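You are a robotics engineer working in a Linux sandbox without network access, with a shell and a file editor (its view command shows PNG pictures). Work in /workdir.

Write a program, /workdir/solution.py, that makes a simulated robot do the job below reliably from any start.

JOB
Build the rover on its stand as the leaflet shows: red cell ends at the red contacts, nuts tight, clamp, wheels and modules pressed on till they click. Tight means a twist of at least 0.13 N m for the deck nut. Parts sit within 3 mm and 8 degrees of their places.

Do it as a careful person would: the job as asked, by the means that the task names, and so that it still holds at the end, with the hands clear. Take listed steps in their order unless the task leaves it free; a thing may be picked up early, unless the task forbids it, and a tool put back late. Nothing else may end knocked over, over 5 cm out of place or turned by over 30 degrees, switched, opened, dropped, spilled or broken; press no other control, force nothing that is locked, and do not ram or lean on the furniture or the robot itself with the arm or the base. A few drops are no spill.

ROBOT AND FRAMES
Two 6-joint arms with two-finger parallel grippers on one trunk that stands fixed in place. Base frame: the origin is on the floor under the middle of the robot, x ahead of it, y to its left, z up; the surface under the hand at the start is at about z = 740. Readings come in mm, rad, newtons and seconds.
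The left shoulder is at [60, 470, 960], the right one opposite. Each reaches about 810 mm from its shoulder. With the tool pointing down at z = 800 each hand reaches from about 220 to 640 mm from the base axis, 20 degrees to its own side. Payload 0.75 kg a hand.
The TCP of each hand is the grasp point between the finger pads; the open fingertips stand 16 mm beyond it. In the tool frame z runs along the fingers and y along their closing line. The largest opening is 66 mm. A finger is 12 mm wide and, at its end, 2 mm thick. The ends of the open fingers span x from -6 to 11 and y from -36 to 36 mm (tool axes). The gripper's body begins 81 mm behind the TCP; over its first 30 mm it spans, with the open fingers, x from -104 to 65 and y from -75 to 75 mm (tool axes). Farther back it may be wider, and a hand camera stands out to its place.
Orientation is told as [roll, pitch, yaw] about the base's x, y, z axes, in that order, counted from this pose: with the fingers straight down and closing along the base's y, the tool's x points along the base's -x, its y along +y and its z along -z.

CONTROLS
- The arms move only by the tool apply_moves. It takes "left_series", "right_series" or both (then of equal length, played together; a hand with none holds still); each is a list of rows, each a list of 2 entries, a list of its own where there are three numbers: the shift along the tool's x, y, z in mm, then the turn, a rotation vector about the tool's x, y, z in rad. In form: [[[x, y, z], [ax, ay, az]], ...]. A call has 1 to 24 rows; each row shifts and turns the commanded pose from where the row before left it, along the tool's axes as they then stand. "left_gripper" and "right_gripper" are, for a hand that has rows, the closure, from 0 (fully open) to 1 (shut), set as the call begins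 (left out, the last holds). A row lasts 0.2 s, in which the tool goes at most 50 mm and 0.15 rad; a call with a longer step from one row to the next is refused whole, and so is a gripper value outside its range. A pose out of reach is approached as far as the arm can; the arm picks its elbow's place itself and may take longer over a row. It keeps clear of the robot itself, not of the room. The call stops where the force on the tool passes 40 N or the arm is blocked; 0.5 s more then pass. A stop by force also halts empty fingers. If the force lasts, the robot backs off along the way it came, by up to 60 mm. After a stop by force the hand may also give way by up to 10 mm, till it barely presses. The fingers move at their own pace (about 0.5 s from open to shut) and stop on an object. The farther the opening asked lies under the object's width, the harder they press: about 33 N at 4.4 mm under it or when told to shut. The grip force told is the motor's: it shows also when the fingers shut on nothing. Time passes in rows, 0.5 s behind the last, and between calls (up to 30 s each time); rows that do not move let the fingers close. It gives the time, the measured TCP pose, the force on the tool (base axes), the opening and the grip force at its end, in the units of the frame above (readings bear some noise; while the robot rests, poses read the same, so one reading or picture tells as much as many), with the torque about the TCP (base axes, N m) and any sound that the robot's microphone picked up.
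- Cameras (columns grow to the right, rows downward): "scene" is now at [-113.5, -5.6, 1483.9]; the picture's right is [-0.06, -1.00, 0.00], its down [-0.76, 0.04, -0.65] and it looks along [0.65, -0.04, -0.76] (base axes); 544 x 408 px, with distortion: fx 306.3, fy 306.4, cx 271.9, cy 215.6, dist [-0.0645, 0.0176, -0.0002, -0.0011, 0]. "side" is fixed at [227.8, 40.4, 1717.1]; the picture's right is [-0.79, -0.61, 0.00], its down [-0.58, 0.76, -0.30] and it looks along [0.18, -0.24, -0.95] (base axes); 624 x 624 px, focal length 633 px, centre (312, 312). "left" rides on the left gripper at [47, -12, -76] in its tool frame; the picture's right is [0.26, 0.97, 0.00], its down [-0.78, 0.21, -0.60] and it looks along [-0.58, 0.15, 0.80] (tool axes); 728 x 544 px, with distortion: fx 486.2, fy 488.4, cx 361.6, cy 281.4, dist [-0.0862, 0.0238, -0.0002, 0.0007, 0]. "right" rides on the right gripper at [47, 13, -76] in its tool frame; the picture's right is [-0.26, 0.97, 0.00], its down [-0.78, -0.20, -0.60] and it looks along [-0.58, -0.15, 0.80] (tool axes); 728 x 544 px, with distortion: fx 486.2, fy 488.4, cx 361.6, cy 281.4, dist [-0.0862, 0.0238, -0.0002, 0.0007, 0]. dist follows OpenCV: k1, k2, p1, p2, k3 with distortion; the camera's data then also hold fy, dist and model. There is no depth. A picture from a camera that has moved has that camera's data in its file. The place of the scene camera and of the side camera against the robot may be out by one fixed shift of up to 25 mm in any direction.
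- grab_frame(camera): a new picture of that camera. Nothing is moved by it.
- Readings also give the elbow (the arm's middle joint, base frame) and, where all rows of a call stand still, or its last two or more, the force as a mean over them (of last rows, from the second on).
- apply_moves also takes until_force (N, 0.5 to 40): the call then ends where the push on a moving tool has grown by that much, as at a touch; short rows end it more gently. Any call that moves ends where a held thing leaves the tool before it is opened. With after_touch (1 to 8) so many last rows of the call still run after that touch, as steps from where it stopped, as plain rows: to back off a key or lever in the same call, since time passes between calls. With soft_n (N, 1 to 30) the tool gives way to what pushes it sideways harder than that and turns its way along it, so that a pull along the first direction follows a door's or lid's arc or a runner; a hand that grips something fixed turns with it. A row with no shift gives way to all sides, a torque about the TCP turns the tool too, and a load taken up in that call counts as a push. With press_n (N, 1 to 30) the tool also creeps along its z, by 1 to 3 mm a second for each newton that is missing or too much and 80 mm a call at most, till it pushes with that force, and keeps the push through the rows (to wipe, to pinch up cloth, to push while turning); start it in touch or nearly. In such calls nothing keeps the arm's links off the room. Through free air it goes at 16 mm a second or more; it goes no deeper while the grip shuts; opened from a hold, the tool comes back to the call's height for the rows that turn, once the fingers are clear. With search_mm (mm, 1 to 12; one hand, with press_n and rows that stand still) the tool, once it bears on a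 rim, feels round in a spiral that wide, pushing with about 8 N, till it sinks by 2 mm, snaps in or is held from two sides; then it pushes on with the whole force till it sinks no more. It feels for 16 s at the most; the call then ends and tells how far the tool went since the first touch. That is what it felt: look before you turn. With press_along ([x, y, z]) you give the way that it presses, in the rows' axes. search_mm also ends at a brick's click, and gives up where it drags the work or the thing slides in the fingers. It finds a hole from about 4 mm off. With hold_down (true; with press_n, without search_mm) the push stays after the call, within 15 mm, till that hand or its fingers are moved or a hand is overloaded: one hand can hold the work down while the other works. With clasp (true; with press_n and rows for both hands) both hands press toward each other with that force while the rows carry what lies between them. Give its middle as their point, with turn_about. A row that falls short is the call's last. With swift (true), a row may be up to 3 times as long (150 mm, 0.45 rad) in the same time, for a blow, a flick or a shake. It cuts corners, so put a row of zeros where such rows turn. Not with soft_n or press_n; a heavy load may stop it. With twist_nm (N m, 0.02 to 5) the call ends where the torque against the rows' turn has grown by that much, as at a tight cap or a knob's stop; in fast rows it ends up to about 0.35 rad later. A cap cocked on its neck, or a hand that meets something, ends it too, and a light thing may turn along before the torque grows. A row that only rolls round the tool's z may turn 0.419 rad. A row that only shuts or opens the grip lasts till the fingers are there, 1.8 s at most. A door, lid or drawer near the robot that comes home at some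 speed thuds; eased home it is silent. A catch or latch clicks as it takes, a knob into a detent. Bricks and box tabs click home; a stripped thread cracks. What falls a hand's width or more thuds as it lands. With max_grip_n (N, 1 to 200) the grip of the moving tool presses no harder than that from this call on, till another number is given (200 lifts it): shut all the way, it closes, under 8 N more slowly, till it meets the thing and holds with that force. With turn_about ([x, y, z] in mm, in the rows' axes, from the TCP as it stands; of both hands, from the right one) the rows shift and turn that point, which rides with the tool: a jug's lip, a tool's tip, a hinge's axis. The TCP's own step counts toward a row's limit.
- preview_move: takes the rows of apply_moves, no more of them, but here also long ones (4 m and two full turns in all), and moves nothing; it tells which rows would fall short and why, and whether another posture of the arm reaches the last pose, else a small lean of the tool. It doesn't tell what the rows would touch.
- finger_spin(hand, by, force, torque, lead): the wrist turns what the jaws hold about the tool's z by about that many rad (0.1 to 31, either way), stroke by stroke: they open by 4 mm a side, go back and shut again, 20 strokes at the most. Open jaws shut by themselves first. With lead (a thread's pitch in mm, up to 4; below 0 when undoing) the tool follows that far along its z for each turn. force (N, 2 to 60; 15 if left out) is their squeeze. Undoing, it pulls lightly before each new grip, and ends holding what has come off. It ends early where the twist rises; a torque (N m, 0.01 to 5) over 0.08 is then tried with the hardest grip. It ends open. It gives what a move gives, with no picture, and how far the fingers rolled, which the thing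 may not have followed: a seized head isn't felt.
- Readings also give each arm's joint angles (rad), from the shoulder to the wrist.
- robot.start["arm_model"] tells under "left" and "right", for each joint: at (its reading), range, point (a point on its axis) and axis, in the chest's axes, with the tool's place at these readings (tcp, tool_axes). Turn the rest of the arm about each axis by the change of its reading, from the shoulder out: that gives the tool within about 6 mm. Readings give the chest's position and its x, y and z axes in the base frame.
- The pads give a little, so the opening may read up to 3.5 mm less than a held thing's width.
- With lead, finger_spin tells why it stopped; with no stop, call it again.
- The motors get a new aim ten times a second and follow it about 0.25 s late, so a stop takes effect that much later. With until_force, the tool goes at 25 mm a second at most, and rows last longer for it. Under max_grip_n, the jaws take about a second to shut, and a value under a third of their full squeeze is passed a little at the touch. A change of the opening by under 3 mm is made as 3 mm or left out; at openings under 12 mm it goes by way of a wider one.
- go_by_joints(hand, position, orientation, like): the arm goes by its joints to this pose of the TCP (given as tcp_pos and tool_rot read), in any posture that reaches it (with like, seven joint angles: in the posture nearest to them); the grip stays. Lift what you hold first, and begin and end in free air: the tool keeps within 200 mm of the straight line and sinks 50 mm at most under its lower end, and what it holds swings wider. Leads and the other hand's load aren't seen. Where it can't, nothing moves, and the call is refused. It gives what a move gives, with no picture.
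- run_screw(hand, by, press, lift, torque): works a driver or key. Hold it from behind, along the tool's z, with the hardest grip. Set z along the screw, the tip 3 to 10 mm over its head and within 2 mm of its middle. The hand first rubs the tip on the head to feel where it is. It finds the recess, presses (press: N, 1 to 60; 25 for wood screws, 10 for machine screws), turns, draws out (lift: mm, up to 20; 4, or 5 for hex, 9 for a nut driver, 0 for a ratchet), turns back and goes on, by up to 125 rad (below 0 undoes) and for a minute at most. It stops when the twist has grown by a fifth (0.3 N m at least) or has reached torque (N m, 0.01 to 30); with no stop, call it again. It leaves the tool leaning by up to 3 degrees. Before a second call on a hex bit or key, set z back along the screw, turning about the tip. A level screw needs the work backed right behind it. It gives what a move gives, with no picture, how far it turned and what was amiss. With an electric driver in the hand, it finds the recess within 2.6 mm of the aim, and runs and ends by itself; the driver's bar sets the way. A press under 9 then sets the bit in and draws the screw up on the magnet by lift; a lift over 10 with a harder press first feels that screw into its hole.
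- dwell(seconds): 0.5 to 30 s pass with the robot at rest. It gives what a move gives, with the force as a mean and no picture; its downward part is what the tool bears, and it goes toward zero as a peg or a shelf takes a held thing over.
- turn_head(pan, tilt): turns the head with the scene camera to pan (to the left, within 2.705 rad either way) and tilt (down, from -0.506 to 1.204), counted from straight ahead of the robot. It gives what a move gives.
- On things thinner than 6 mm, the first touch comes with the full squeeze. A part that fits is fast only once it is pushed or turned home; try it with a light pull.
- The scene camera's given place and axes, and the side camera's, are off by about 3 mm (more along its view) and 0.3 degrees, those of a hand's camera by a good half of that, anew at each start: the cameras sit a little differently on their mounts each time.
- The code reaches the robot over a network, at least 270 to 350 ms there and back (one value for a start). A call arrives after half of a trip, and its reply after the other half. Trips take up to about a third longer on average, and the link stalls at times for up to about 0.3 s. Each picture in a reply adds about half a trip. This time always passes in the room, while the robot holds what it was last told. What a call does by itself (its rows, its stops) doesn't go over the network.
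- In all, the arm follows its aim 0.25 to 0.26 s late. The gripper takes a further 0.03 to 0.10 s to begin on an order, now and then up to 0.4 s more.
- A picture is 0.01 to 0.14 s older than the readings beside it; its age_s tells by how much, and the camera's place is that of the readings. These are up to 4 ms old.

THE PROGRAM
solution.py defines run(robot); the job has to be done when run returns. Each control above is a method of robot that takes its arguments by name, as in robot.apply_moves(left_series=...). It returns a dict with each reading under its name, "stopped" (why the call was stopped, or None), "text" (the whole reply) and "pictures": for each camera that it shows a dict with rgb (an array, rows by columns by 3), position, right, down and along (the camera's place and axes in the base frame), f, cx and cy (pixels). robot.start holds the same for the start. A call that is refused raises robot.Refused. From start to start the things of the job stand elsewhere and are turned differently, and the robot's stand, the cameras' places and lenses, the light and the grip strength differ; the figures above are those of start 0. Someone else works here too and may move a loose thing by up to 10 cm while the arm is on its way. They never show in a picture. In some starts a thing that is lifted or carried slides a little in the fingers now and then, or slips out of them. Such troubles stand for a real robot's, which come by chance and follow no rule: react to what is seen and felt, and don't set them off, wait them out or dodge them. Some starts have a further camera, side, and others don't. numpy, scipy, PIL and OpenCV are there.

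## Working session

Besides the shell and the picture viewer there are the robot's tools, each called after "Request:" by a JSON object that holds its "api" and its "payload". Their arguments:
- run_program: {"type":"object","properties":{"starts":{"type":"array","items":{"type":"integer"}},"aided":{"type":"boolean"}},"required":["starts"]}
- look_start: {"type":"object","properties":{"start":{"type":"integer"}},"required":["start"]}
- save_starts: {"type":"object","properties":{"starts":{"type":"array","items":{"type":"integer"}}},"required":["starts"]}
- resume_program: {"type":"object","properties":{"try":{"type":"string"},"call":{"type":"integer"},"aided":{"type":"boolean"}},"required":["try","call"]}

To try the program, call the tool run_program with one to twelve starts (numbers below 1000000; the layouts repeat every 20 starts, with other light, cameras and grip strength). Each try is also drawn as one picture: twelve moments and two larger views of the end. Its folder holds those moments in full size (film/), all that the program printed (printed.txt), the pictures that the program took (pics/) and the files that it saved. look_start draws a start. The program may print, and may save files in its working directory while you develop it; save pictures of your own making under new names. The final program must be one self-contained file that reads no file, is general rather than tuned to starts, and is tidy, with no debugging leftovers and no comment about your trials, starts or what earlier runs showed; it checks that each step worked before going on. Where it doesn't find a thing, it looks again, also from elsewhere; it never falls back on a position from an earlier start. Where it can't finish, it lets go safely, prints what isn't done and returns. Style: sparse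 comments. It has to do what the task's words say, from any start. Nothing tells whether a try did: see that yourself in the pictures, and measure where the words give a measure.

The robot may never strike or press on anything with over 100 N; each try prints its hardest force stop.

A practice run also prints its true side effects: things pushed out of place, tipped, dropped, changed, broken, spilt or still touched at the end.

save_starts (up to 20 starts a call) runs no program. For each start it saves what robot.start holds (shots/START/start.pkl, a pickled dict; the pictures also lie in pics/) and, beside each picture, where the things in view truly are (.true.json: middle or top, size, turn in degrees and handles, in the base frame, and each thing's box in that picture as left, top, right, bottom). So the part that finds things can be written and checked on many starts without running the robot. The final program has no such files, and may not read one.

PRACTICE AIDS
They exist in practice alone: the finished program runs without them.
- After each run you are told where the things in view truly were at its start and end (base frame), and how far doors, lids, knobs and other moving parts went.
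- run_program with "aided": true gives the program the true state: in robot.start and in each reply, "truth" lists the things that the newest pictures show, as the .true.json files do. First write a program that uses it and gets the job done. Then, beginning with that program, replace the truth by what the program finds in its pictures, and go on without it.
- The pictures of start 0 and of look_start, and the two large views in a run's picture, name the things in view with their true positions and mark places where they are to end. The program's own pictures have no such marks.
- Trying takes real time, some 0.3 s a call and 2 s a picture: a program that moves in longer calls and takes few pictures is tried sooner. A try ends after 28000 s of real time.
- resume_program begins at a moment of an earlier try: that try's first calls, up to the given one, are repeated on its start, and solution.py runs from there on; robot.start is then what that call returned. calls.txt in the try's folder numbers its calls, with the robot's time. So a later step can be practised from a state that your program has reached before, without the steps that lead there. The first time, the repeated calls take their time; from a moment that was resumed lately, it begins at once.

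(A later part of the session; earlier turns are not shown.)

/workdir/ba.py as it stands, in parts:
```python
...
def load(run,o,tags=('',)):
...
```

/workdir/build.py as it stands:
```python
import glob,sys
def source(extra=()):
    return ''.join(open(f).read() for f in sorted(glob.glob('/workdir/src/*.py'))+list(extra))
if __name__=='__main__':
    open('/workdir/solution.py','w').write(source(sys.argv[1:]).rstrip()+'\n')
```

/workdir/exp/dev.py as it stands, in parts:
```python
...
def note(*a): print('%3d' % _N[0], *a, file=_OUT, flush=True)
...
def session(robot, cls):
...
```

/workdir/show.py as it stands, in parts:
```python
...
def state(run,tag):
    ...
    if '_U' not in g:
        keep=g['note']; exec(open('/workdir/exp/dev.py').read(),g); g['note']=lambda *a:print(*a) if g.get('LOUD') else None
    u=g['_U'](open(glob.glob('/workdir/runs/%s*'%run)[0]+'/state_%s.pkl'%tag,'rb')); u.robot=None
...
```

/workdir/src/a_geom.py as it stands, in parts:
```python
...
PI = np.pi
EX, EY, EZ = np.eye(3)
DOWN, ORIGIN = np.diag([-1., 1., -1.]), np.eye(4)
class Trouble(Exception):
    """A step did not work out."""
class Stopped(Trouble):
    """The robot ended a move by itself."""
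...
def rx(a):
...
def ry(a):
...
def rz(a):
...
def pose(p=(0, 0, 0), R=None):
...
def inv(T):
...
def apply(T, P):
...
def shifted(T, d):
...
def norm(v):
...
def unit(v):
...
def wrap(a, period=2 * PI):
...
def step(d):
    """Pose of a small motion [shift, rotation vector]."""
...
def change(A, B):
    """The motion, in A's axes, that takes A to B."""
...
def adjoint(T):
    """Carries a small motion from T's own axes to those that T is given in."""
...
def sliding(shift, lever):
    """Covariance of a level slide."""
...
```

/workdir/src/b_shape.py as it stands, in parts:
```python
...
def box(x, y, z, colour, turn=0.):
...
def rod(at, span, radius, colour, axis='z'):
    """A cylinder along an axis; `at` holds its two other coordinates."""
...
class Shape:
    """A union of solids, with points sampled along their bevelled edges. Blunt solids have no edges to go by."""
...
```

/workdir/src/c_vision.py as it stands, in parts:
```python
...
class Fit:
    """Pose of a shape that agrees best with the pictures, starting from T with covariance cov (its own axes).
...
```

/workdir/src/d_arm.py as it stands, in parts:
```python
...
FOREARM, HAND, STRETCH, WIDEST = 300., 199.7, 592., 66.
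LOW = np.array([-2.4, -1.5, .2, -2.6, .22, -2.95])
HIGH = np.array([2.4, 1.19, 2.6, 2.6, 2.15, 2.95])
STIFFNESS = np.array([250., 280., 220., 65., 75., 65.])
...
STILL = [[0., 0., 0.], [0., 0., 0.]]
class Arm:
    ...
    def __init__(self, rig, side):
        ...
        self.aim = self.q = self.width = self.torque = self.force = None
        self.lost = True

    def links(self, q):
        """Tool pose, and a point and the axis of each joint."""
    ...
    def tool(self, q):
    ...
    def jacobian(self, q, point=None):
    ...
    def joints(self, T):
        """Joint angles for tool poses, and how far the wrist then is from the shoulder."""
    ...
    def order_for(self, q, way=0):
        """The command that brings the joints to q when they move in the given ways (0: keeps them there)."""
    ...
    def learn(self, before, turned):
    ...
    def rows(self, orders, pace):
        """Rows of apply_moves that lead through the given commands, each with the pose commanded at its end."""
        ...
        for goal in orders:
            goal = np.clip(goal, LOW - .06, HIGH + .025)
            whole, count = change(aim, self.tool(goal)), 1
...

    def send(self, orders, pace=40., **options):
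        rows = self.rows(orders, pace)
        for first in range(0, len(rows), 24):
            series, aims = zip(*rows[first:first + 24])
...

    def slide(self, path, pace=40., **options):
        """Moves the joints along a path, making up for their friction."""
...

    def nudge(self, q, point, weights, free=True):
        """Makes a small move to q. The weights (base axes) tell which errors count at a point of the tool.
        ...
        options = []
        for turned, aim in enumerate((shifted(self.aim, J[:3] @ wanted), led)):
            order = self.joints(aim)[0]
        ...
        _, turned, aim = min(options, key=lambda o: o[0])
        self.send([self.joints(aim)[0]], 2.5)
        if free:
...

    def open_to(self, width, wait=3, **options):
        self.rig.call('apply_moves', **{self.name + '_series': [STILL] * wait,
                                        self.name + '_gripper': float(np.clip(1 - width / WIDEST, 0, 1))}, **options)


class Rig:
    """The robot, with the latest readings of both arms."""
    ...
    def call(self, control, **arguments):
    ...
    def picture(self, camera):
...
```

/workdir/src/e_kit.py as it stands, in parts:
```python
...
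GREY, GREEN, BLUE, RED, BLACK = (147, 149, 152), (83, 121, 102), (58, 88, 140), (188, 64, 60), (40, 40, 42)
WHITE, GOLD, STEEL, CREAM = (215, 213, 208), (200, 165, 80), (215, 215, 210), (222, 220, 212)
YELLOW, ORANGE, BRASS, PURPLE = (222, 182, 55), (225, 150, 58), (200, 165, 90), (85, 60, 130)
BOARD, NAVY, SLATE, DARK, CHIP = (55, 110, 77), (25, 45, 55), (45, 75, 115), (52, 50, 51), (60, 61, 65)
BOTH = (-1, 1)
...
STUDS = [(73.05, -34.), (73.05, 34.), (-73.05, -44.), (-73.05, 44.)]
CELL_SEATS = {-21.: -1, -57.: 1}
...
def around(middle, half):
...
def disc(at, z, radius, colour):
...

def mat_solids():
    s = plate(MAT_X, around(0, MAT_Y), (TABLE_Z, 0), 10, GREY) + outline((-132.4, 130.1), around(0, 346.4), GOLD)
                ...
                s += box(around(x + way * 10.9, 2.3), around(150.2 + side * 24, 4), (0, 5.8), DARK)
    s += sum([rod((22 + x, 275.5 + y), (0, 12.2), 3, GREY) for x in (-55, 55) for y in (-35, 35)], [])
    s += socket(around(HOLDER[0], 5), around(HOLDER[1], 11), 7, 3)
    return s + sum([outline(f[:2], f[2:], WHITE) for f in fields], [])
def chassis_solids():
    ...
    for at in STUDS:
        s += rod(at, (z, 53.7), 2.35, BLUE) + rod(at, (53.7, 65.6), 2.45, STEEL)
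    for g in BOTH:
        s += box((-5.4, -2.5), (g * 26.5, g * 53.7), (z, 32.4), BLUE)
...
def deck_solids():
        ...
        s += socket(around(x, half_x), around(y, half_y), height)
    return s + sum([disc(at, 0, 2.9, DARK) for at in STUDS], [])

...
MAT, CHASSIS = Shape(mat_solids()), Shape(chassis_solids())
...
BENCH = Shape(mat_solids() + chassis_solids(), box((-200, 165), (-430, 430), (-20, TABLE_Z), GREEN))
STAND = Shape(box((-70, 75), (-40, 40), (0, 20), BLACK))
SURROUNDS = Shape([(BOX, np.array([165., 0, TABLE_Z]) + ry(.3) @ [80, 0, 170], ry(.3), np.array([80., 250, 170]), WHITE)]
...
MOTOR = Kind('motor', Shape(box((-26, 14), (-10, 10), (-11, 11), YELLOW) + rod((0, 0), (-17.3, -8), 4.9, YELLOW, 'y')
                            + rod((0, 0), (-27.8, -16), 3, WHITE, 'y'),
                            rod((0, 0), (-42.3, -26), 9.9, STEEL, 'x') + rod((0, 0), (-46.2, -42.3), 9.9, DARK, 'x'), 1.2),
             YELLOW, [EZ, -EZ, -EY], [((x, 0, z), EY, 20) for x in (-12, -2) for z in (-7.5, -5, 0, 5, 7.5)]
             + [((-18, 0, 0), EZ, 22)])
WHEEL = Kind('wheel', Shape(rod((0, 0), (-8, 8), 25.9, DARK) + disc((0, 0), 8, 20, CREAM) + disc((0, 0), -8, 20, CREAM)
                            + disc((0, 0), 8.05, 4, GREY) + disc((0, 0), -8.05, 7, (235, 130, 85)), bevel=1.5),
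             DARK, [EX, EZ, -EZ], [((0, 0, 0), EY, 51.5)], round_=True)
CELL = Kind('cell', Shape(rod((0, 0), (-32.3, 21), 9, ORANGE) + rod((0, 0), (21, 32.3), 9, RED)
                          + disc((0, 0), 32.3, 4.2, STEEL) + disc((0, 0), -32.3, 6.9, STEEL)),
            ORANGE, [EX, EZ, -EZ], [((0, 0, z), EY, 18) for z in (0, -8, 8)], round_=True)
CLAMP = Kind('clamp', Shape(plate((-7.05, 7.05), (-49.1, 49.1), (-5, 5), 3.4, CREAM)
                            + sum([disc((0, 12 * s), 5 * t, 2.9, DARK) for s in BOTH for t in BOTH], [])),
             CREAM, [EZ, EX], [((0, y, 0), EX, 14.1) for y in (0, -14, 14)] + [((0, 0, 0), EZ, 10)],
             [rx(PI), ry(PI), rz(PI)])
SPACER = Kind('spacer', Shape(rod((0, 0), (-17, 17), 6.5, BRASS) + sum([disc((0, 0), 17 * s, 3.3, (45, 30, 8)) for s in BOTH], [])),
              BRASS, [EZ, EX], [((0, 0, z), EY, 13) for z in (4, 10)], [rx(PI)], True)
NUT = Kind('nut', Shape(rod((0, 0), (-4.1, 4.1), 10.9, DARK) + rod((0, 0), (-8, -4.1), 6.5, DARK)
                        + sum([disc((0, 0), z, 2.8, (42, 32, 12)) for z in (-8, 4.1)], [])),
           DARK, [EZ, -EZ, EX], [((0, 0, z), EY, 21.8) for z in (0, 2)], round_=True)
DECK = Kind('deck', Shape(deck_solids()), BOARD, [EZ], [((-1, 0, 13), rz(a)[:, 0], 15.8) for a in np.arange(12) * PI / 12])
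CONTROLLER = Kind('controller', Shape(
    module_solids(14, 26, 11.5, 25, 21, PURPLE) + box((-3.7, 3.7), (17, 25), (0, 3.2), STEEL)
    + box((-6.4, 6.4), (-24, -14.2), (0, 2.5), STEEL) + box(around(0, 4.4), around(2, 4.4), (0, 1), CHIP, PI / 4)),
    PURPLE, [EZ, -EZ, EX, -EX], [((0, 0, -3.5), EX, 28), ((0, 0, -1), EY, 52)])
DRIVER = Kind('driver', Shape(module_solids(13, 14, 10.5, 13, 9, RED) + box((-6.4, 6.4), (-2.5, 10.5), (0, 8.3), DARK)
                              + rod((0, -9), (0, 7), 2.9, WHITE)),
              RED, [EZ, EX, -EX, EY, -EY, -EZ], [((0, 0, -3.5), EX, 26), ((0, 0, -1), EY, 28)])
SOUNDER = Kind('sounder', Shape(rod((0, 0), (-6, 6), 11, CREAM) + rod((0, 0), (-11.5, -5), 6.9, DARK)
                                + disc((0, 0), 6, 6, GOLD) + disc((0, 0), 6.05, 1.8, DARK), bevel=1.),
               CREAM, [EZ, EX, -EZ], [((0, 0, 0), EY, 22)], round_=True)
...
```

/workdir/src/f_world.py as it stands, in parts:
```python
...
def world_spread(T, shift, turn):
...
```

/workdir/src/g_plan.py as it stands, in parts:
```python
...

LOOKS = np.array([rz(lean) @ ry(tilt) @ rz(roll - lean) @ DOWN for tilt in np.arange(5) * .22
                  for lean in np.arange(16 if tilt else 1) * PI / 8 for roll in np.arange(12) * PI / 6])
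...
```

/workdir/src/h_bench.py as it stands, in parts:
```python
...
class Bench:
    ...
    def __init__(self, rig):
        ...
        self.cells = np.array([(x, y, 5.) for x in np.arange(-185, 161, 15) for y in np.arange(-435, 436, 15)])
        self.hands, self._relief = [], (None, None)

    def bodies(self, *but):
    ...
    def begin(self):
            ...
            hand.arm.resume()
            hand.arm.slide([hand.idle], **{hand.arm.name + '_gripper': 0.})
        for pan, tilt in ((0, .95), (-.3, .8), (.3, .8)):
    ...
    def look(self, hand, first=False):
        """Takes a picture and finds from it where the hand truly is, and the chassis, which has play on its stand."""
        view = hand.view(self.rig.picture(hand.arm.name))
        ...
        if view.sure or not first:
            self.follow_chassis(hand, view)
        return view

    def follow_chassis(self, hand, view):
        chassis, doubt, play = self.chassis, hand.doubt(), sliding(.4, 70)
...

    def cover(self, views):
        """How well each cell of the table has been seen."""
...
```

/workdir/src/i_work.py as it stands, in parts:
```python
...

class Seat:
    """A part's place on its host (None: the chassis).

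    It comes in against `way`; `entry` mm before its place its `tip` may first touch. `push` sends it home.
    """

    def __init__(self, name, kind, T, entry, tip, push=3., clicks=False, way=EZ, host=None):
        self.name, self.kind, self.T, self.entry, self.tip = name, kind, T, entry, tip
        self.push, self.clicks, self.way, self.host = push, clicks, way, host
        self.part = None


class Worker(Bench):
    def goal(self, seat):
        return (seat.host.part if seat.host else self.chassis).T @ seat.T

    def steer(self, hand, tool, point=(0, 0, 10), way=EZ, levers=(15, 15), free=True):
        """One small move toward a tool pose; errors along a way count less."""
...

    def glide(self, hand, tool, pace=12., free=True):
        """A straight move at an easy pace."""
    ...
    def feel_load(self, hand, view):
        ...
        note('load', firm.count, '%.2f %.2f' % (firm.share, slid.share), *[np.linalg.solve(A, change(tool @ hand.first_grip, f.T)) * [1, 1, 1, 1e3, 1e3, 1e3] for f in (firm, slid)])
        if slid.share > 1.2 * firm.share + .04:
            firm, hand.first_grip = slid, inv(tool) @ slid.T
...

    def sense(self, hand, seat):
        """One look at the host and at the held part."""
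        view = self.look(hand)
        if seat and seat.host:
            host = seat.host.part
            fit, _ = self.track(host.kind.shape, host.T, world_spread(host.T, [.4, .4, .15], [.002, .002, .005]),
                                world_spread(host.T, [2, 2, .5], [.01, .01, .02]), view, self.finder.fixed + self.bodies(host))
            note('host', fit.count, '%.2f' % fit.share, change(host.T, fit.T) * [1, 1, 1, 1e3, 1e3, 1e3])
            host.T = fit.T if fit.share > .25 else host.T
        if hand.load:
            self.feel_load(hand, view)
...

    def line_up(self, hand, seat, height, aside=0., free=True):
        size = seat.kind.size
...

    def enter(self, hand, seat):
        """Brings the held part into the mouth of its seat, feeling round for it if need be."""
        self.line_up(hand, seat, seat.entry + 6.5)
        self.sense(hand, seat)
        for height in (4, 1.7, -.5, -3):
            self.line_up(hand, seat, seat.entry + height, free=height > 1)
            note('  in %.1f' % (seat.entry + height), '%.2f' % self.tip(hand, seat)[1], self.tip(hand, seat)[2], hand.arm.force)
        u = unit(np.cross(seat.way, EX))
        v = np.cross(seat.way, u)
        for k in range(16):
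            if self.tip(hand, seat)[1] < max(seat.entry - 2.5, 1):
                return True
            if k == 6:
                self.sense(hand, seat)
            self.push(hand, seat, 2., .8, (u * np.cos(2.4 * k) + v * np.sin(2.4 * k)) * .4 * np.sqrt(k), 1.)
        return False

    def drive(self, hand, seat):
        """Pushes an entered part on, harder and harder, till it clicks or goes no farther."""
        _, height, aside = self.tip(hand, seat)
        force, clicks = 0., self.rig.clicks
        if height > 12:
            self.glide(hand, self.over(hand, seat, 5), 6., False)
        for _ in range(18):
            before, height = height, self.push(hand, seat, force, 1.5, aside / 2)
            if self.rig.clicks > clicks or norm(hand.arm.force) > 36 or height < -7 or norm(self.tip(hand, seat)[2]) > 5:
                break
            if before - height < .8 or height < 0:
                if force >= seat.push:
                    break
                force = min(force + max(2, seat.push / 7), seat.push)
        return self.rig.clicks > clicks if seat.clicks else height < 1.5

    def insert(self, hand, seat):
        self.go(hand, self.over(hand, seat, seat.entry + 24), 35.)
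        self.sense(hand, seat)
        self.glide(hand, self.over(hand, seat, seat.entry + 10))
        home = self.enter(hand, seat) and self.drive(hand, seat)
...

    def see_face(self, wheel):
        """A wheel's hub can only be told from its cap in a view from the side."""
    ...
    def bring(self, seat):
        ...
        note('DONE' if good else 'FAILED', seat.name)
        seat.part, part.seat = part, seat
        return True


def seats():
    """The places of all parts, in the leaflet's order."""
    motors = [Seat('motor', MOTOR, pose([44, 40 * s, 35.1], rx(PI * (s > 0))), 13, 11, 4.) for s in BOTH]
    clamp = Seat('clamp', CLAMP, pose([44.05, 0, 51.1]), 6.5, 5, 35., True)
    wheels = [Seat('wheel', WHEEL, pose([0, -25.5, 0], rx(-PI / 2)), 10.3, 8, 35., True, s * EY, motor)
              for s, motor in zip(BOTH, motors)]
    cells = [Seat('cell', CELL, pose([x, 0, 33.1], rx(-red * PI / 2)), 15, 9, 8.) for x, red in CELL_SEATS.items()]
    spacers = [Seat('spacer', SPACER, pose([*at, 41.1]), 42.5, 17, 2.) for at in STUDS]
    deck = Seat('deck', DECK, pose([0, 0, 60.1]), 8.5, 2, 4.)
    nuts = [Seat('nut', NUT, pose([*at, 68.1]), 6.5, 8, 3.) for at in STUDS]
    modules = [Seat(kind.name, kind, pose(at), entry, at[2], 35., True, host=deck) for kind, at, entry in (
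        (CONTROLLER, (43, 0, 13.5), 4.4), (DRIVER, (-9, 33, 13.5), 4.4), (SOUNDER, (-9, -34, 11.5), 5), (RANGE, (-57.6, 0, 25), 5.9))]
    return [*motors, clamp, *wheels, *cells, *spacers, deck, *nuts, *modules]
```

View /workdir/tmp/m.png

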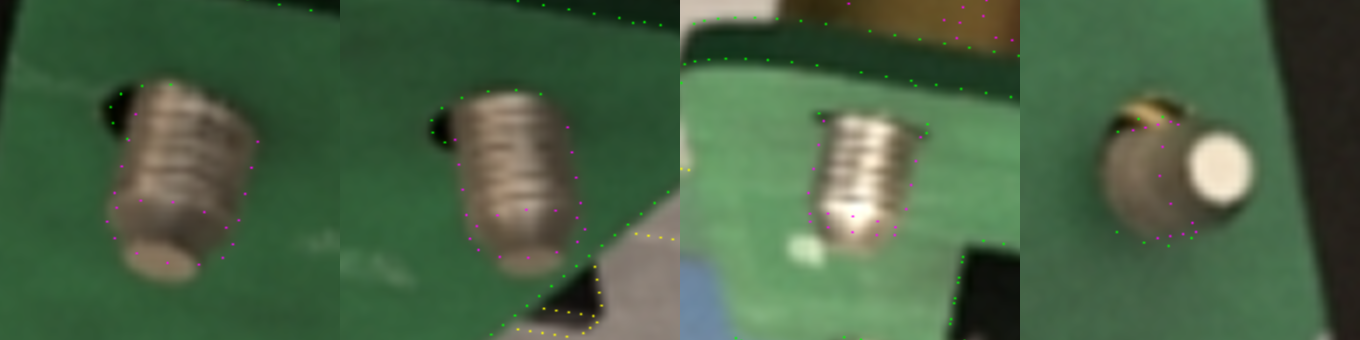

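```bash
cd /workdir; cat > tmp/e.py <<'E'
from sub import *
sub('src/e_kit.py',"""    s += sum([rod((22 + x, 275.5 + y), (0, 12.2), 3, GREY) for x in (-55, 55) for y in (-35, 35)], [])
""","""    s += sum([box(around(x, 4), around(275, 39.5), (0, 12.2), DARK) for x in (-28.5, 70)], [])
""")
sub('src/e_kit.py',"""        s += rod(at, (z, 53.7), 2.35, BLUE) + rod(at, (53.7, 65.6), 2.45, STEEL)
""","""        s += rod(at, (z, 53.7), 2.35, BLUE) + stud(at, 0)
""")
sub('src/e_kit.py',"""def mat_solids():""","""def stud(at, base):
    return rod(at, (53.7 - base, 65.3 - base), 2.45, STEEL) + rod(at, (65.3 - base, 67.2 - base), 1.3, STEEL)


def mat_solids():""")
sub('src/e_kit.py',"box((-70, 75), (-40, 40), (0, 20), BLACK)","box((-42, 77), (-45, 45), (0, 20), BLACK)")
sub('src/e_kit.py',"disc(at, 0, 2.9, DARK) for at in STUDS","disc(at, 0, 3.1, DARK) for at in STUDS")
sub('src/e_kit.py',"for z in (-8, 4.1)], [])),","for z in (-8, 4.1)], []), bevel=1.),")
sub('src/d_arm.py',"""        self.lost = True

    def links""","""        self.lost, self.lean = True, None

    def links""")
sub('src/d_arm.py',"""        rows = self.rows(orders, pace)
""","""        rows, self.lean = self.rows(orders, pace), None
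""")
swap('src/d_arm.py','    def nudge(','        for turned, aim in','''    def nudge(self, q, point, weights, free=True, force=None):
        """Makes a small move to q. The weights (base axes) tell which errors count at a point of the tool.

        Aims scatter, and more so when they turn. So commands are tried on the friction model first.
        With a force, the command then leans on so that the point pushes with it.
        """
        rng, before = np.random.default_rng(0), self.q
        J, wanted = self.jacobian(before, apply(self.tool(before), point)), q - before
        sag, half = self.play(before, rng.multivariate_normal(self.band, self.doubt, 24))
        kept = self.aim if self.lean is None else self.tool(self.command - self.lean)
        led = self.tool(self.order_for(before + wanted, np.clip(wanted * 400, -1, 1)))
        options = []
''')
sub('src/d_arm.py',"shifted(self.aim, J[:3] @ wanted), led","shifted(kept, J[:3] @ wanted), led")
swap('src/d_arm.py',"        self.send([self.joints(aim)[0]], 2.5)","    def open_to",'''        lean = np.zeros(6) if force is None else J[:3].T @ force / 1000 / STIFFNESS
        self.send([self.joints(aim)[0] + lean], 2.5)
        self.lean = lean if lean.any() else None
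        if free:
            self.learn(before, turned)

''')
sub('src/h_bench.py',"""        self.hands, self._relief = [], (None, None)
""","""        self.hands, self.top, self._relief = [], self.chassis, (None, None)
""")
swap('src/h_bench.py',"    def follow_chassis","    def cover(",'''    def follow_rover(self, hand, view):
        top, doubt, play = self.top, hand.doubt(), sliding(.4, 70)
        A = adjoint(inv(top.T))
        fit, slid = self.track(top.kind.shape, top.T, A @ (doubt + play) @ A.T, sliding(2, 70), view,
                               self.bodies(top) + self.finder.fixed)
        view.fit.append(fit)
        if fit.count > 40 and fit.share > .25:
            play, seen, info = sliding(2, 70) if slid else play, fit.T @ inv(top.T), A.T @ fit.info @ A
            error = step(doubt @ np.linalg.solve(doubt + play, change(ORIGIN, seen)))
            hand.learn(view, error, info @ np.linalg.inv(np.eye(6) + play @ info))
            motion = step(change(error, seen))
            for part in [self.chassis] + [p for p in self.parts if p.seat]:
                part.T = motion @ part.T

''')
sub('src/h_bench.py',"self.follow_chassis(hand, view)","self.follow_rover(hand, view)")
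sub('src/h_bench.py',"and the chassis, which has play","and the rover, which has play")
swap('src/i_work.py','class Seat:','class Worker','''class Seat:
    """A part's place on its host (None: the chassis).

    The part comes in against `way`; `entry` mm before its place its `tip` may first touch. It is pushed with up to
    `push` N, at a `slant` that keeps the rover from tipping. The `mark` is what it goes onto, as seen from the place.
    """

    def __init__(self, name, kind, T, entry, tip, push, host=None, mark=None, way=EZ, slant=0 * EZ):
        self.name, self.kind, self.T, self.entry, self.tip, self.push = name, kind, T, entry, tip, push
        self.host, self.mark, self.way, self.slant = host, mark, way, slant
        self.clicks, self.part = push > 20, None


''')
swap('src/i_work.py','    def steer(','    def glide(','''    def steer(self, hand, tool, point=(0, 0, 10), way=EZ, levers=(15, 15), free=True, force=None):
        """One small move toward a tool pose; errors along a way count less."""
        R = hand.base[:3, :3]
        along = np.outer(way @ R, way @ R)
        across = np.eye(3) - along
        hand.arm.nudge(hand.joints(tool), point, block_diag(across + .4 * along, levers[0] * across + levers[1] * along),
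                       free, None if force is None else force @ R)

''')
sub('src/i_work.py',"if slid.share > 1.2 * firm.share + .04:","if slid.share > 1.2 * firm.share + .04 + 4 / (slid.count + 1):")
swap('src/i_work.py','    def sense(','        if hand.load:','''    def sense(self, hand, seat):
        """One look at a seat and at the held part."""
        view = self.look(hand)
        if seat and seat.mark:
            goal, others = self.goal(seat), self.finder.fixed + self.bodies()
            fit = Fit(seat.mark, goal, world_spread(goal, [.5, .5, .1], .001), [view], others, worth=40)
            note('mark', fit.count, '%.2f' % fit.share, fit.T[:3, 3] - goal[:3, 3])
            if fit.count > 12 and fit.share > .3:
                seat.T = seat.T @ pose(change(goal, fit.T)[:3])
''')
swap('src/i_work.py','    def line_up(','    def enter(','''    def line_up(self, hand, seat, height, aside=0., free=True, force=None):
        size = seat.kind.size
        self.steer(hand, self.over(hand, seat, height, aside), self.tip(hand, seat)[0], seat.way,
                   (.6 * size, 3 if seat.kind.round else size), free, force)
        note('  to %.1f' % height, 0 if force is None else '%.1f' % norm(force), '%.2f' % self.tip(hand, seat)[1], self.tip(hand, seat)[2], hand.arm.force)
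        return self.tip(hand, seat)[1]

''')
swap('src/i_work.py','    def enter(','    def insert(','''    def enter(self, hand, seat):
        """Brings the held part into the mouth of its seat, feeling round for it if need be."""
        self.line_up(hand, seat, seat.entry + 6.5)
        self.sense(hand, seat)
        for over in (4, 1.7, -.5, -3):
            height = self.line_up(hand, seat, seat.entry + over, free=over > 1)
        u = unit(np.cross(seat.way, EX))
        v = np.cross(seat.way, u)
        for k in range(18):
            if height < seat.entry - 2.5:
                return True
            if k == 7:
                self.sense(hand, seat)
            aside = (u * np.cos(2.4 * k) + v * np.sin(2.4 * k)) * .45 * np.sqrt(k)
            force = (unit(aside - self.tip(hand, seat)[2]) - seat.way) * min(k / 2, 1.5)
            height = self.line_up(hand, seat, height - 1.5, aside, False, force)
        return False

    def drive(self, hand, seat):
        """Pushes an entered part on, harder and harder, till it is home or goes no farther."""
        _, height, aside = self.tip(hand, seat)
        force, clicks = 0., self.rig.clicks
        if height > 14:
            self.glide(hand, self.over(hand, seat, 7), 6., False)
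            height = self.tip(hand, seat)[1]
        while force < 2 * seat.push and height > -7 and norm(self.tip(hand, seat)[2]) < 5:
            before, advance = height, np.clip(height + .3, 1, 3)
            height = self.line_up(hand, seat, height - advance, aside / 2, False, force * (seat.slant - seat.way))
            if self.rig.clicks > clicks if seat.clicks else height < .7:
                return True
            if hand.base[:3, :3] @ hand.arm.force @ seat.way > seat.push and force > 0:
                break
            if before - height < .3 * advance or height < 0:
                force += max(1.5, seat.push / 7)
        return not seat.clicks and height < 2.5

''')
swap('src/i_work.py','def seats():',None,'''def seats():
    """The places of all parts, in the leaflet's order."""
    shaft = Shape(rod((0, 0), (-2.3, 9.5), 3, WHITE) + rod((0, 0), (8.2, 15.5), 4.9, YELLOW), bevel=.8)
    motors = [Seat('motor', MOTOR, pose([44, 40 * s, 35.1], rx(PI * (s > 0))), 13, 11, 8) for s in BOTH]
    clamp = Seat('clamp', CLAMP, pose([44.05, 0, 51.1]), 6.5, 5, 32)
    wheels = [Seat('wheel', WHEEL, pose([0, -25.5, 0], rx(-PI / 2)), 10.3, 8, 30, motor, shaft, s * EY, -.3 * EZ)
              for s, motor in zip(BOTH, motors)]
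    cells = [Seat('cell', CELL, pose([x, 0, 33.1], rx(-red * PI / 2)), 15, 9, 9) for x, red in CELL_SEATS.items()]
    spacers = [Seat('spacer', SPACER, pose([*at, 41.1]), 42.5, 17, 5, mark=Shape(stud((0, 0), 41.1))) for at in STUDS]
    deck = Seat('deck', DECK, pose([0, 0, 60.1]), 8.5, 2, 8)
    nuts = [Seat('nut', NUT, pose([*at, 68.1]), 7, 8, 5, mark=Shape(stud((0, 0), 68.1))) for at in STUDS]
    modules = [Seat(kind.name, kind, pose(at), entry, at[2], 32, deck, slant=.25 * EX * (kind is RANGE)) for kind, at, entry in (
        (CONTROLLER, (43, 0, 13.5), 4.4), (DRIVER, (-9, 33, 13.5), 4.4), (SOUNDER, (-9, -34, 11.5), 5), (RANGE, (-57.6, 0, 25), 5.9))]
    return [*motors, clamp, *wheels, *cells, *spacers, deck, *nuts, *modules]
''')
sub('src/i_work.py',"""        seat.part, part.seat = part, seat
""","""        seat.part, part.seat = part, seat
        if part.kind is DECK:
            self.top = part
""")
sub('exp/dev.py',"""        S = N
""","""        S = N; w.top = S[11].part or w.chassis; w.chassis.kind.shape = CHASSIS
        for a in w.rig.arms: a.lean = getattr(a, 'lean', None)
""")
sub('src/g_plan.py','''LOOKS = np.array(''','''def plan_stroke(hands, relief, centre, tilts=np.arange(0, 1.15, .1)):
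    """The hand, and the tool poses of the longest clockwise stroke on a nut."""
    options, pitch = [], PI / 24
    for hand, tilt, side in itertools.product(hands, tilts, BOTH):
        R = ry(side * tilt) @ DOWN
        grip = pose(-R @ [(PAD_X - 1.8 * side) * min(tilt * 3, 1), 0, 12], R)
        tools = np.array([pose(centre, rz(-a)) @ grip for a in np.arange(48) * pitch])
        cost = strain(hand, tools)
        cost[crowding(relief, tools, 22, 30) > 0] = np.inf
        q = hand.arm.joints(inv(hand.base) @ tools)[0]
        for first in range(48):
            k = (first + np.arange(40)) % 48
            n = np.argmin(np.r_[(cost[k] < np.inf) & (np.abs(q[k] - q[k - 1]).max(1) < .4), False])
            if n > 4:
                options.append((3 / (n * pitch) + 2 * tilt + .3 * cost[k[:n]].mean() - .1 * side, hand, tools[k[:n]]))
    if not options:
        raise Trouble('no way to turn a nut')
    return min(options, key=lambda o: o[0])[1:]


LOOKS = np.array(''')
E
./py tmp/e.py; cat > tmp/a.py <<'E'
from show import *
w,S,_=state('020_start9','11')
print(ry(.5)@DOWN@EX)
base0=[h.base.copy() for h in w.hands]
for o in ((410,-140),(460,-40),(510,-90),(510,-40),(560,10)):
    for h,b in zip(w.hands,base0): h.base=shifted(b,[410-o[0],-140-o[1],0])
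    w._relief=(None,None); rel=w.relief()
    for at in STUDS:
        t=time.time(); h,T=plan_stroke(w.hands,rel,np.array([*at,68.1]))
        print(o,at,h.arm.name,'tilt %.0f'%np.degrees(np.arccos(-T[0,2,2])),'xup %.1f'%T[0,2,0],'range %.0f'%((len(T)-1)*7.5),'%.1fs'%(time.time()-t))
E
./py tmp/a.py
```

```text
[-0.88  0.    0.48]
(410, -140) (73.05, -34.0) right tilt 0 xup 0.0 range 128 0.1s
(410, -140) (73.05, 34.0) right tilt 0 xup 0.0 range 98 0.1s
(410, -140) (-73.05, -44.0) right tilt 0 xup 0.0 range 292 0.1s
(410, -140) (-73.05, 44.0) right tilt 0 xup 0.0 range 292 0.1s
(460, -40) (73.05, -34.0) right tilt 29 xup 0.5 range 52 0.1s
(460, -40) (73.05, 34.0) right tilt 34 xup -0.6 range 90 0.1s
(460, -40) (-73.05, -44.0) right tilt 0 xup 0.0 range 292 0.1s
(460, -40) (-73.05, 44.0) left tilt 0 xup 0.0 range 292 0.1s
(510, -90) (73.05, -34.0) right tilt 29 xup 0.5 range 52 0.1s
(510, -90) (73.05, 34.0) right tilt 40 xup -0.6 range 90 0.1s
(510, -90) (-73.05, -44.0) right tilt 0 xup 0.0 range 292 0.1s
(510, -90) (-73.05, 44.0) right tilt 0 xup 0.0 range 292 0.1s
(510, -40) (73.05, -34.0) right tilt 34 xup 0.6 range 38 0.1s
(510, -40) (73.05, 34.0) right tilt 40 xup -0.6 range 52 0.1s
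(510, -40) (-73.05, -44.0) right tilt 0 xup 0.0 range 292 0.1s
(510, -40) (-73.05, 44.0) left tilt 11 xup -0.2 range 135 0.1sTraceback (most recent call last):
  File "/workdir/tmp/a.py", line 9, in <module>
    t=time.time(); h,T=plan_stroke(w.hands,rel,np.array([*at,68.1]))
                       ~~~~~~~~~~~^^^^^^^^^^^^^^^^^^^^^^^^^^^^^^^^^^
  File "/workdir/src/g_plan.py", line 191, in plan_stroke
    raise Trouble('no way to turn a nut')
lib.Trouble: no way to turn a nut
```

```bash
cd /workdir; cat > tmp/a.py <<'E'
from lib import *
s=pickle.load(open('shots/10/start.pkl','rb'))
m=s['arm_model']['left']
print([j['range'] for j in (m['joints'] if 'joints' in m else m) if isinstance(j,dict)] or m)
print(sorted(os.listdir('shots')))
E
./py tmp/a.py | cut -c1-900; ls runs
```

```text
{'at': [0.88191, 0.15551, 0.0, 1.37427, 0.00279, 1.62909, 0.87808], 'range': [[-3.05433, 3.05433], [-1.81514, 1.22173], [0.0, 0.0], [0.03491, 3.10669], [-3.05433, 3.05433], [-1.8326, 2.19911], [-3.05433, 3.05433]], 'point': [[60.0, 470.0, -48.0], [60.0, 470.0, 0.0], [60.0, 470.0, 0.0], [126.9, 388.7, 287.2], [254.0, 234.5, 295.4], [317.5, 157.3, 299.5], [316.1, 158.5, 194.7]], 'axis': [[0.0, 0.0, -1.0], [0.7719, 0.6357, 0.0], [0.0, 0.0, 0.0], [0.7719, 0.6357, 0.0], [-0.6352, 0.7713, -0.041], [0.772, 0.6356, -0.0028], [0.0132, -0.0115, 0.9998]], 'slides': [False, False, False, False, False, False, False], 'tcp': [314.9, 159.6, 99.7], 'tool_axes': [[-0.9999, 0.0031, 0.0124], [0.0033, 0.9999, 0.0115], [-0.0124, 0.0115, -0.9999]]}
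['0', '1', '10', '11', '12', '13', '14', '15', '16', '17', '18', '19', '2', '3', '4', '5', '6', '7', '8', '9']
002_start0
003_start0
003_start1
003_start2
004_start1
005_start11
005_start3
005_start9
006_start4
006_start8
006_start9
007_start4
007_start8
008_start4
008_start8
009_start4
009_start8
010_start4
010_start8
011_start4
011_start8
012_start4
012_start8
013_start4
013_start8
014_start0
014_start10
015_start21
015_start26
015_start31
015_start37
015_start38
015_start39
016_start9
017_start31
017_start9
018_start3
018_start9
019_start31
019_start9
020_start9
021_start9
022_start9
```

```bash
cd /workdir; cat > tmp/e.py <<'E'
from sub import *
sub('src/d_arm.py',"HIGH = np.array([2.4, 1.19,","HIGH = np.array([2.4, 1.215,")
sub('src/d_arm.py',"np.clip(goal, LOW - .06, HIGH + .025)","np.clip(goal, LOW - .06, HIGH + [.1, .004, .1, .1, .04, .08])")
swap('src/g_plan.py','def plan_stroke','        cost = strain(hand, tools)\n        cost[crowding(relief, tools, 22','''def plan_stroke(hands, relief, centre, tilts=np.arange(0, 1.15, .1)):
    """The hand, and the tool poses of the best clockwise stroke on a nut."""
    options, pitch = [], PI / 32
    for hand, tilt, side, dip in itertools.product(hands, tilts, BOTH, (4.2, 2.3)):
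        R = ry(side * tilt) @ DOWN
        grip = pose((2.4 * np.sin(tilt) - dip) * EZ - R @ [6.6 * (side < 0 < tilt), 0, 16], R)
        tools = np.array([pose(centre, rz(-a)) @ grip for a in np.arange(64) * pitch])
''')
swap('src/g_plan.py','        cost[crowding(relief, tools, 22','    if not options:','''        cost[crowding(relief, tools, 22, 29) > 0] = np.inf
        q = hand.arm.joints(inv(hand.base) @ tools)[0]
        open_ = (cost < np.inf) & (np.abs(q - np.roll(q, 1, 0)).max(1) < .4)
        for first in np.flatnonzero(open_ & ~np.roll(open_, 1)):
            k = (first + np.arange(np.argmin(np.roll(open_, -first)))) % 64
            if len(k) > 3:
                options.append((2.5 / (len(k) - 1) / pitch + 2 * tilt + .3 * cost[k].mean() - .1 * side - .3 * dip, hand, tools[k]))
''')
sub('tmp/a.py',"s=pickle","s=0 and pickle")
E
./py tmp/e.py;  cat > tmp/a.py <<'E'
from show import *
w,S,_=state('020_start9','11')
base0=[h.base.copy() for h in w.hands]
for h in w.hands: print(h.base[:3,3], h.errors[3])
for o in ((410,-140),(460,-40),(510,-90),(510,-40),(560,10)):
    for h,b in zip(w.hands,base0): h.base=shifted(b,[410-o[0],-140-o[1],0])
    w._relief=(None,None); rel=w.relief(); print(o,end=' ')
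    for at in STUDS:
        try: h,T=plan_stroke(w.hands,rel,np.array([*at,68.1]))
        except Trouble: print('none',end=' | '); continue
        print(h.arm.name[0],'tilt %.0f'%(np.degrees(np.arccos(-T[0,2,2]))*np.sign(T[0,2,0])),'range %.0f'%((len(T)-1)*180/32),'tip %.1f'%apply(T[0],[[-2.4,0,16],[9,0,16]])[:,2].min(),end=' | ')
    print()
E
./py tmp/a.py
```

```text
[-411.88  141.78 -749.61] [ 0.   -0.    0.    0.02  0.   -0.01]
[-413.26  138.16 -750.38] [ 0.02 -0.   -0.   -0.04 -0.    0.01]
(410, -140) r tilt 0 range 152 tip 63.9 | r tilt -6 range 146 tip 63.9 | r tilt 0 range 326 tip 63.9 | r tilt 0 range 332 tip 63.9 | 
(460, -40) r tilt -23 range 124 tip 63.9 | r tilt -40 range 101 tip 63.9 | r tilt 0 range 332 tip 63.9 | l tilt 0 range 332 tip 63.9 | 
(510, -90) r tilt -29 range 124 tip 63.9 | r tilt -40 range 96 tip 63.9 | r tilt 0 range 326 tip 63.9 | r tilt 0 range 332 tip 63.9 | 
(510, -40) r tilt -29 range 84 tip 63.9 | r tilt -46 range 73 tip 63.9 | r tilt 0 range 326 tip 63.9 | l tilt -17 range 146 tip 63.9 | 
(560, 10) r tilt 63 range 22 tip 63.9 | l tilt -46 range 28 tip 65.8 | r tilt -17 range 124 tip 63.9 | l tilt -11 range 146 tip 63.9 | 
```

```bash
cd /workdir; cat > tmp/e.py <<'E'
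from sub import *
swap('src/d_arm.py','    def send(','    def slide(','''    def play_rows(self, rows, wait=0, width=None, **options):
        """Plays rows; first, the fingers may be given so many rows to take up a width."""
        rows, self.lean = [(STILL, self.aim)] * wait + rows, None
        if width is not None:
            options[self.name + '_gripper'] = float(np.clip(1 - width / WIDEST, 0, 1))
        for first in range(0, len(rows), 24):
            series, aims = zip(*rows[first:first + 24])
            reply = self.rig.call('apply_moves', **{self.name + '_series': list(series)}, **options)
            self.aim = aims[-1]
            if reply['stopped']:
                self.aim, self.lost = self.tool(self.q), True
                raise Stopped(reply['stopped'])

    def send(self, orders, pace=40., **options):
        self.play_rows(self.rows(orders, pace), **options)

    def roll(self, turn, **options):
        count = int(abs(turn) / .35) + 1
        part = round(turn / count, 4)
        self.play_rows([([STILL[0], [0., 0., part]], self.aim @ pose(R=rz(part * (k + 1)))) for k in range(count)], **options)

''')
swap('src/d_arm.py','    def open_to(','class Rig','''    def open_to(self, width, wait=3, **options):
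        self.play_rows([], wait, width, **options)


''')
sub('src/h_bench.py',"hand.arm.slide([hand.idle], **{hand.arm.name + '_gripper': 0.})","hand.arm.slide([hand.idle], width=WIDEST)")
sub('src/i_work.py','''    def see_face(''','''    def sweep(self, hand, tools, **options):
        """Swings the tool round a nut; an upright tool only rolls."""
        if tools[0][2, 2] < -.999:
            hand.arm.roll(hand.joints(tools[-1])[5] - hand.arm.q[5], **options)
        else:
            hand.arm.slide([hand.joints(T) for T in tools[1:]], 10., **options)

    def see_face(''')
E
./py tmp/e.py; cat > exp/r3.py <<'E'
def truths(w, hand, name='nut'):
    w.rig.picture('scene')
    return [(t['centre'], t['yaw'], t['tilt']) for t in w.rig.robot.truth or [] if name in t['name'] and t['centre'][2] > 790]
def run(robot):
    try:
        w, S, cfg = session(robot, Worker)
        for i in (10, 11): w.bring(S[i])
        for i, tilts in ((12, [0.]), (13, [.6])):
            seat = S[i]; seat.push = 3; w.bring(seat); part = seat.part
            note(truths(w, 0), part.T[:3, 3], w.goal(seat)[:3, 3])
            hand, tools = plan_stroke(w.hands, w.relief(part), w.goal(seat)[:3, 3], tilts); arm = hand.arm
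            note('stroke', len(tools), tools[0][:3, 2]); w.use(hand)
            height = 3.; lifted = lambda: [shifted(T, height * EZ) for T in tools]
            w.go(hand, shifted(tools[0], 35 * EZ)); w.look(hand)
            arm.open_to(29, 1); w.glide(hand, shifted(tools[0], 10 * EZ))
            grips, stalls, last = [6, 6, 8, 10, 13, 16, 20, 25, 33, 33, 33], 0, None
            for k in range(45):
                T = lifted()
                for _ in range(3):
                    miss = apply(hand.tool(), [0, 0, 14]) - apply(T[0], [0, 0, 14])
                    if norm(miss) < 1: break
                    w.steer(hand, T[0], (0, 0, 14))
                w.sweep(hand, T, wait=5, width=0, max_grip_n=grips[stalls])
                off = apply(hand.tool(), [0, 0, 14]) - apply(T[-1], [0, 0, 14]); tq, wd, F = arm.torque[5], arm.width, arm.force
                w.sweep(hand, T[::-1], wait=3, width=29)
                t = truths(w, hand); t = [x for x in t if abs(x[0][1] + 140 - w.goal(seat)[1, 3]) < 15]
                note('grip', grips[stalls], 'start', miss, 'end', off, 't6 %.3f / %.3f w %.1f' % (tq, arm.torque[5], wd), F, t)
                if not t: break
                if stalls or last is not None and abs(wrap(np.radians(t[0][1] - last))) < .3 * (len(tools) - 1) * PI / 32: stalls += 1
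                last = t[0][1]; height = max(height - (len(tools) - 1) / 64, 0)
                if stalls >= (len(grips) if i == 12 else 6): break
            w.back_off(hand); part.T = w.goal(seat)
    except Exception: note(traceback.format_exc())
E
python3 build.py exp/dev.py exp/r3.py
```

```text
(no output)
```

Request:
{"api": "resume_program", "payload": {"try": "020_start9", "call": 398, "aided": true}}

```text
start 9: the program ran to its end; ended at 1052 s after 225 calls; force stops 0; side effects: rover nut1 is still touched; picture: runs/023_start9/film.png
truly, at the start (base frame, mm): gear motor middle [396.0, 9.0, 759.0], turned 167.0 degrees; rover cell middle [476.0, 10.0, 757.0], turned 13.0 degrees; gear motor middle [396.0, -289.0, 759.0], turned 13.0 degrees; rover cell middle [516.0, 10.0, 757.0], turned -167.0 degrees; deck spacer middle [535.0, -352.0, 765.0], turned -50.0 degrees; deck spacer middle [421.0, -536.0, 757.0], turned 98.0 degrees; deck spacer middle [497.0, -356.0, 765.0], turned -162.0 degrees; deck spacer middle [398.0, -500.0, 757.0], turned -52.0 degrees; rover deck middle [433.0, 135.0, 772.0], turned -90.0 degrees; rover wheel middle [322.0, 2.0, 774.0], turned 69.0 degrees; rover wheel middle [322.0, -282.0, 774.0], turned 114.0 degrees; motor clamp middle [516.0, -281.0, 753.0], turned -49.0 degrees; deck nut middle [338.0, -389.0, 754.0], turned 6.0 degrees; deck nut middle [393.0, -408.0, 754.0], turned -38.0 degrees; deck nut middle [277.0, -333.0, 754.0], turned 11.0 degrees; deck nut middle [290.0, -409.0, 754.0], turned 85.0 degrees
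truly, at the end (base frame, mm): gear motor middle [440.0, -90.0, 783.0], turned 82.0 degrees; rover cell middle [391.0, -141.0, 781.0], turned -178.0 degrees; gear motor middle [442.0, -189.0, 783.0], turned 99.0 degrees; rover cell middle [355.0, -141.0, 782.0], turned 2.0 degrees; deck spacer middle [485.0, -105.0, 789.0], turned -5.0 degrees; deck spacer middle [339.0, -98.0, 790.0], turned 51.0 degrees; deck spacer middle [486.0, -173.0, 789.0], turned -131.0 degrees; deck spacer middle [341.0, -185.0, 790.0], turned 159.0 degrees; rover deck middle [413.0, -140.0, 818.0], turned -89.0 degrees; rover wheel middle [455.0, -74.0, 783.0], turned 175.0 degrees; rover wheel middle [458.0, -207.0, 782.0], turned 100.0 degrees; motor clamp middle [456.0, -139.0, 800.0], turned 91.0 degrees; deck nut middle [339.0, -389.0, 754.0], turned 6.0 degrees; deck nut middle [486.0, -173.0, 815.0], turned 57.0 degrees; deck nut middle [278.0, -333.0, 754.0], turned 11.0 degrees; deck nut middle [292.0, -409.0, 754.0], turned 85.0 degrees
```

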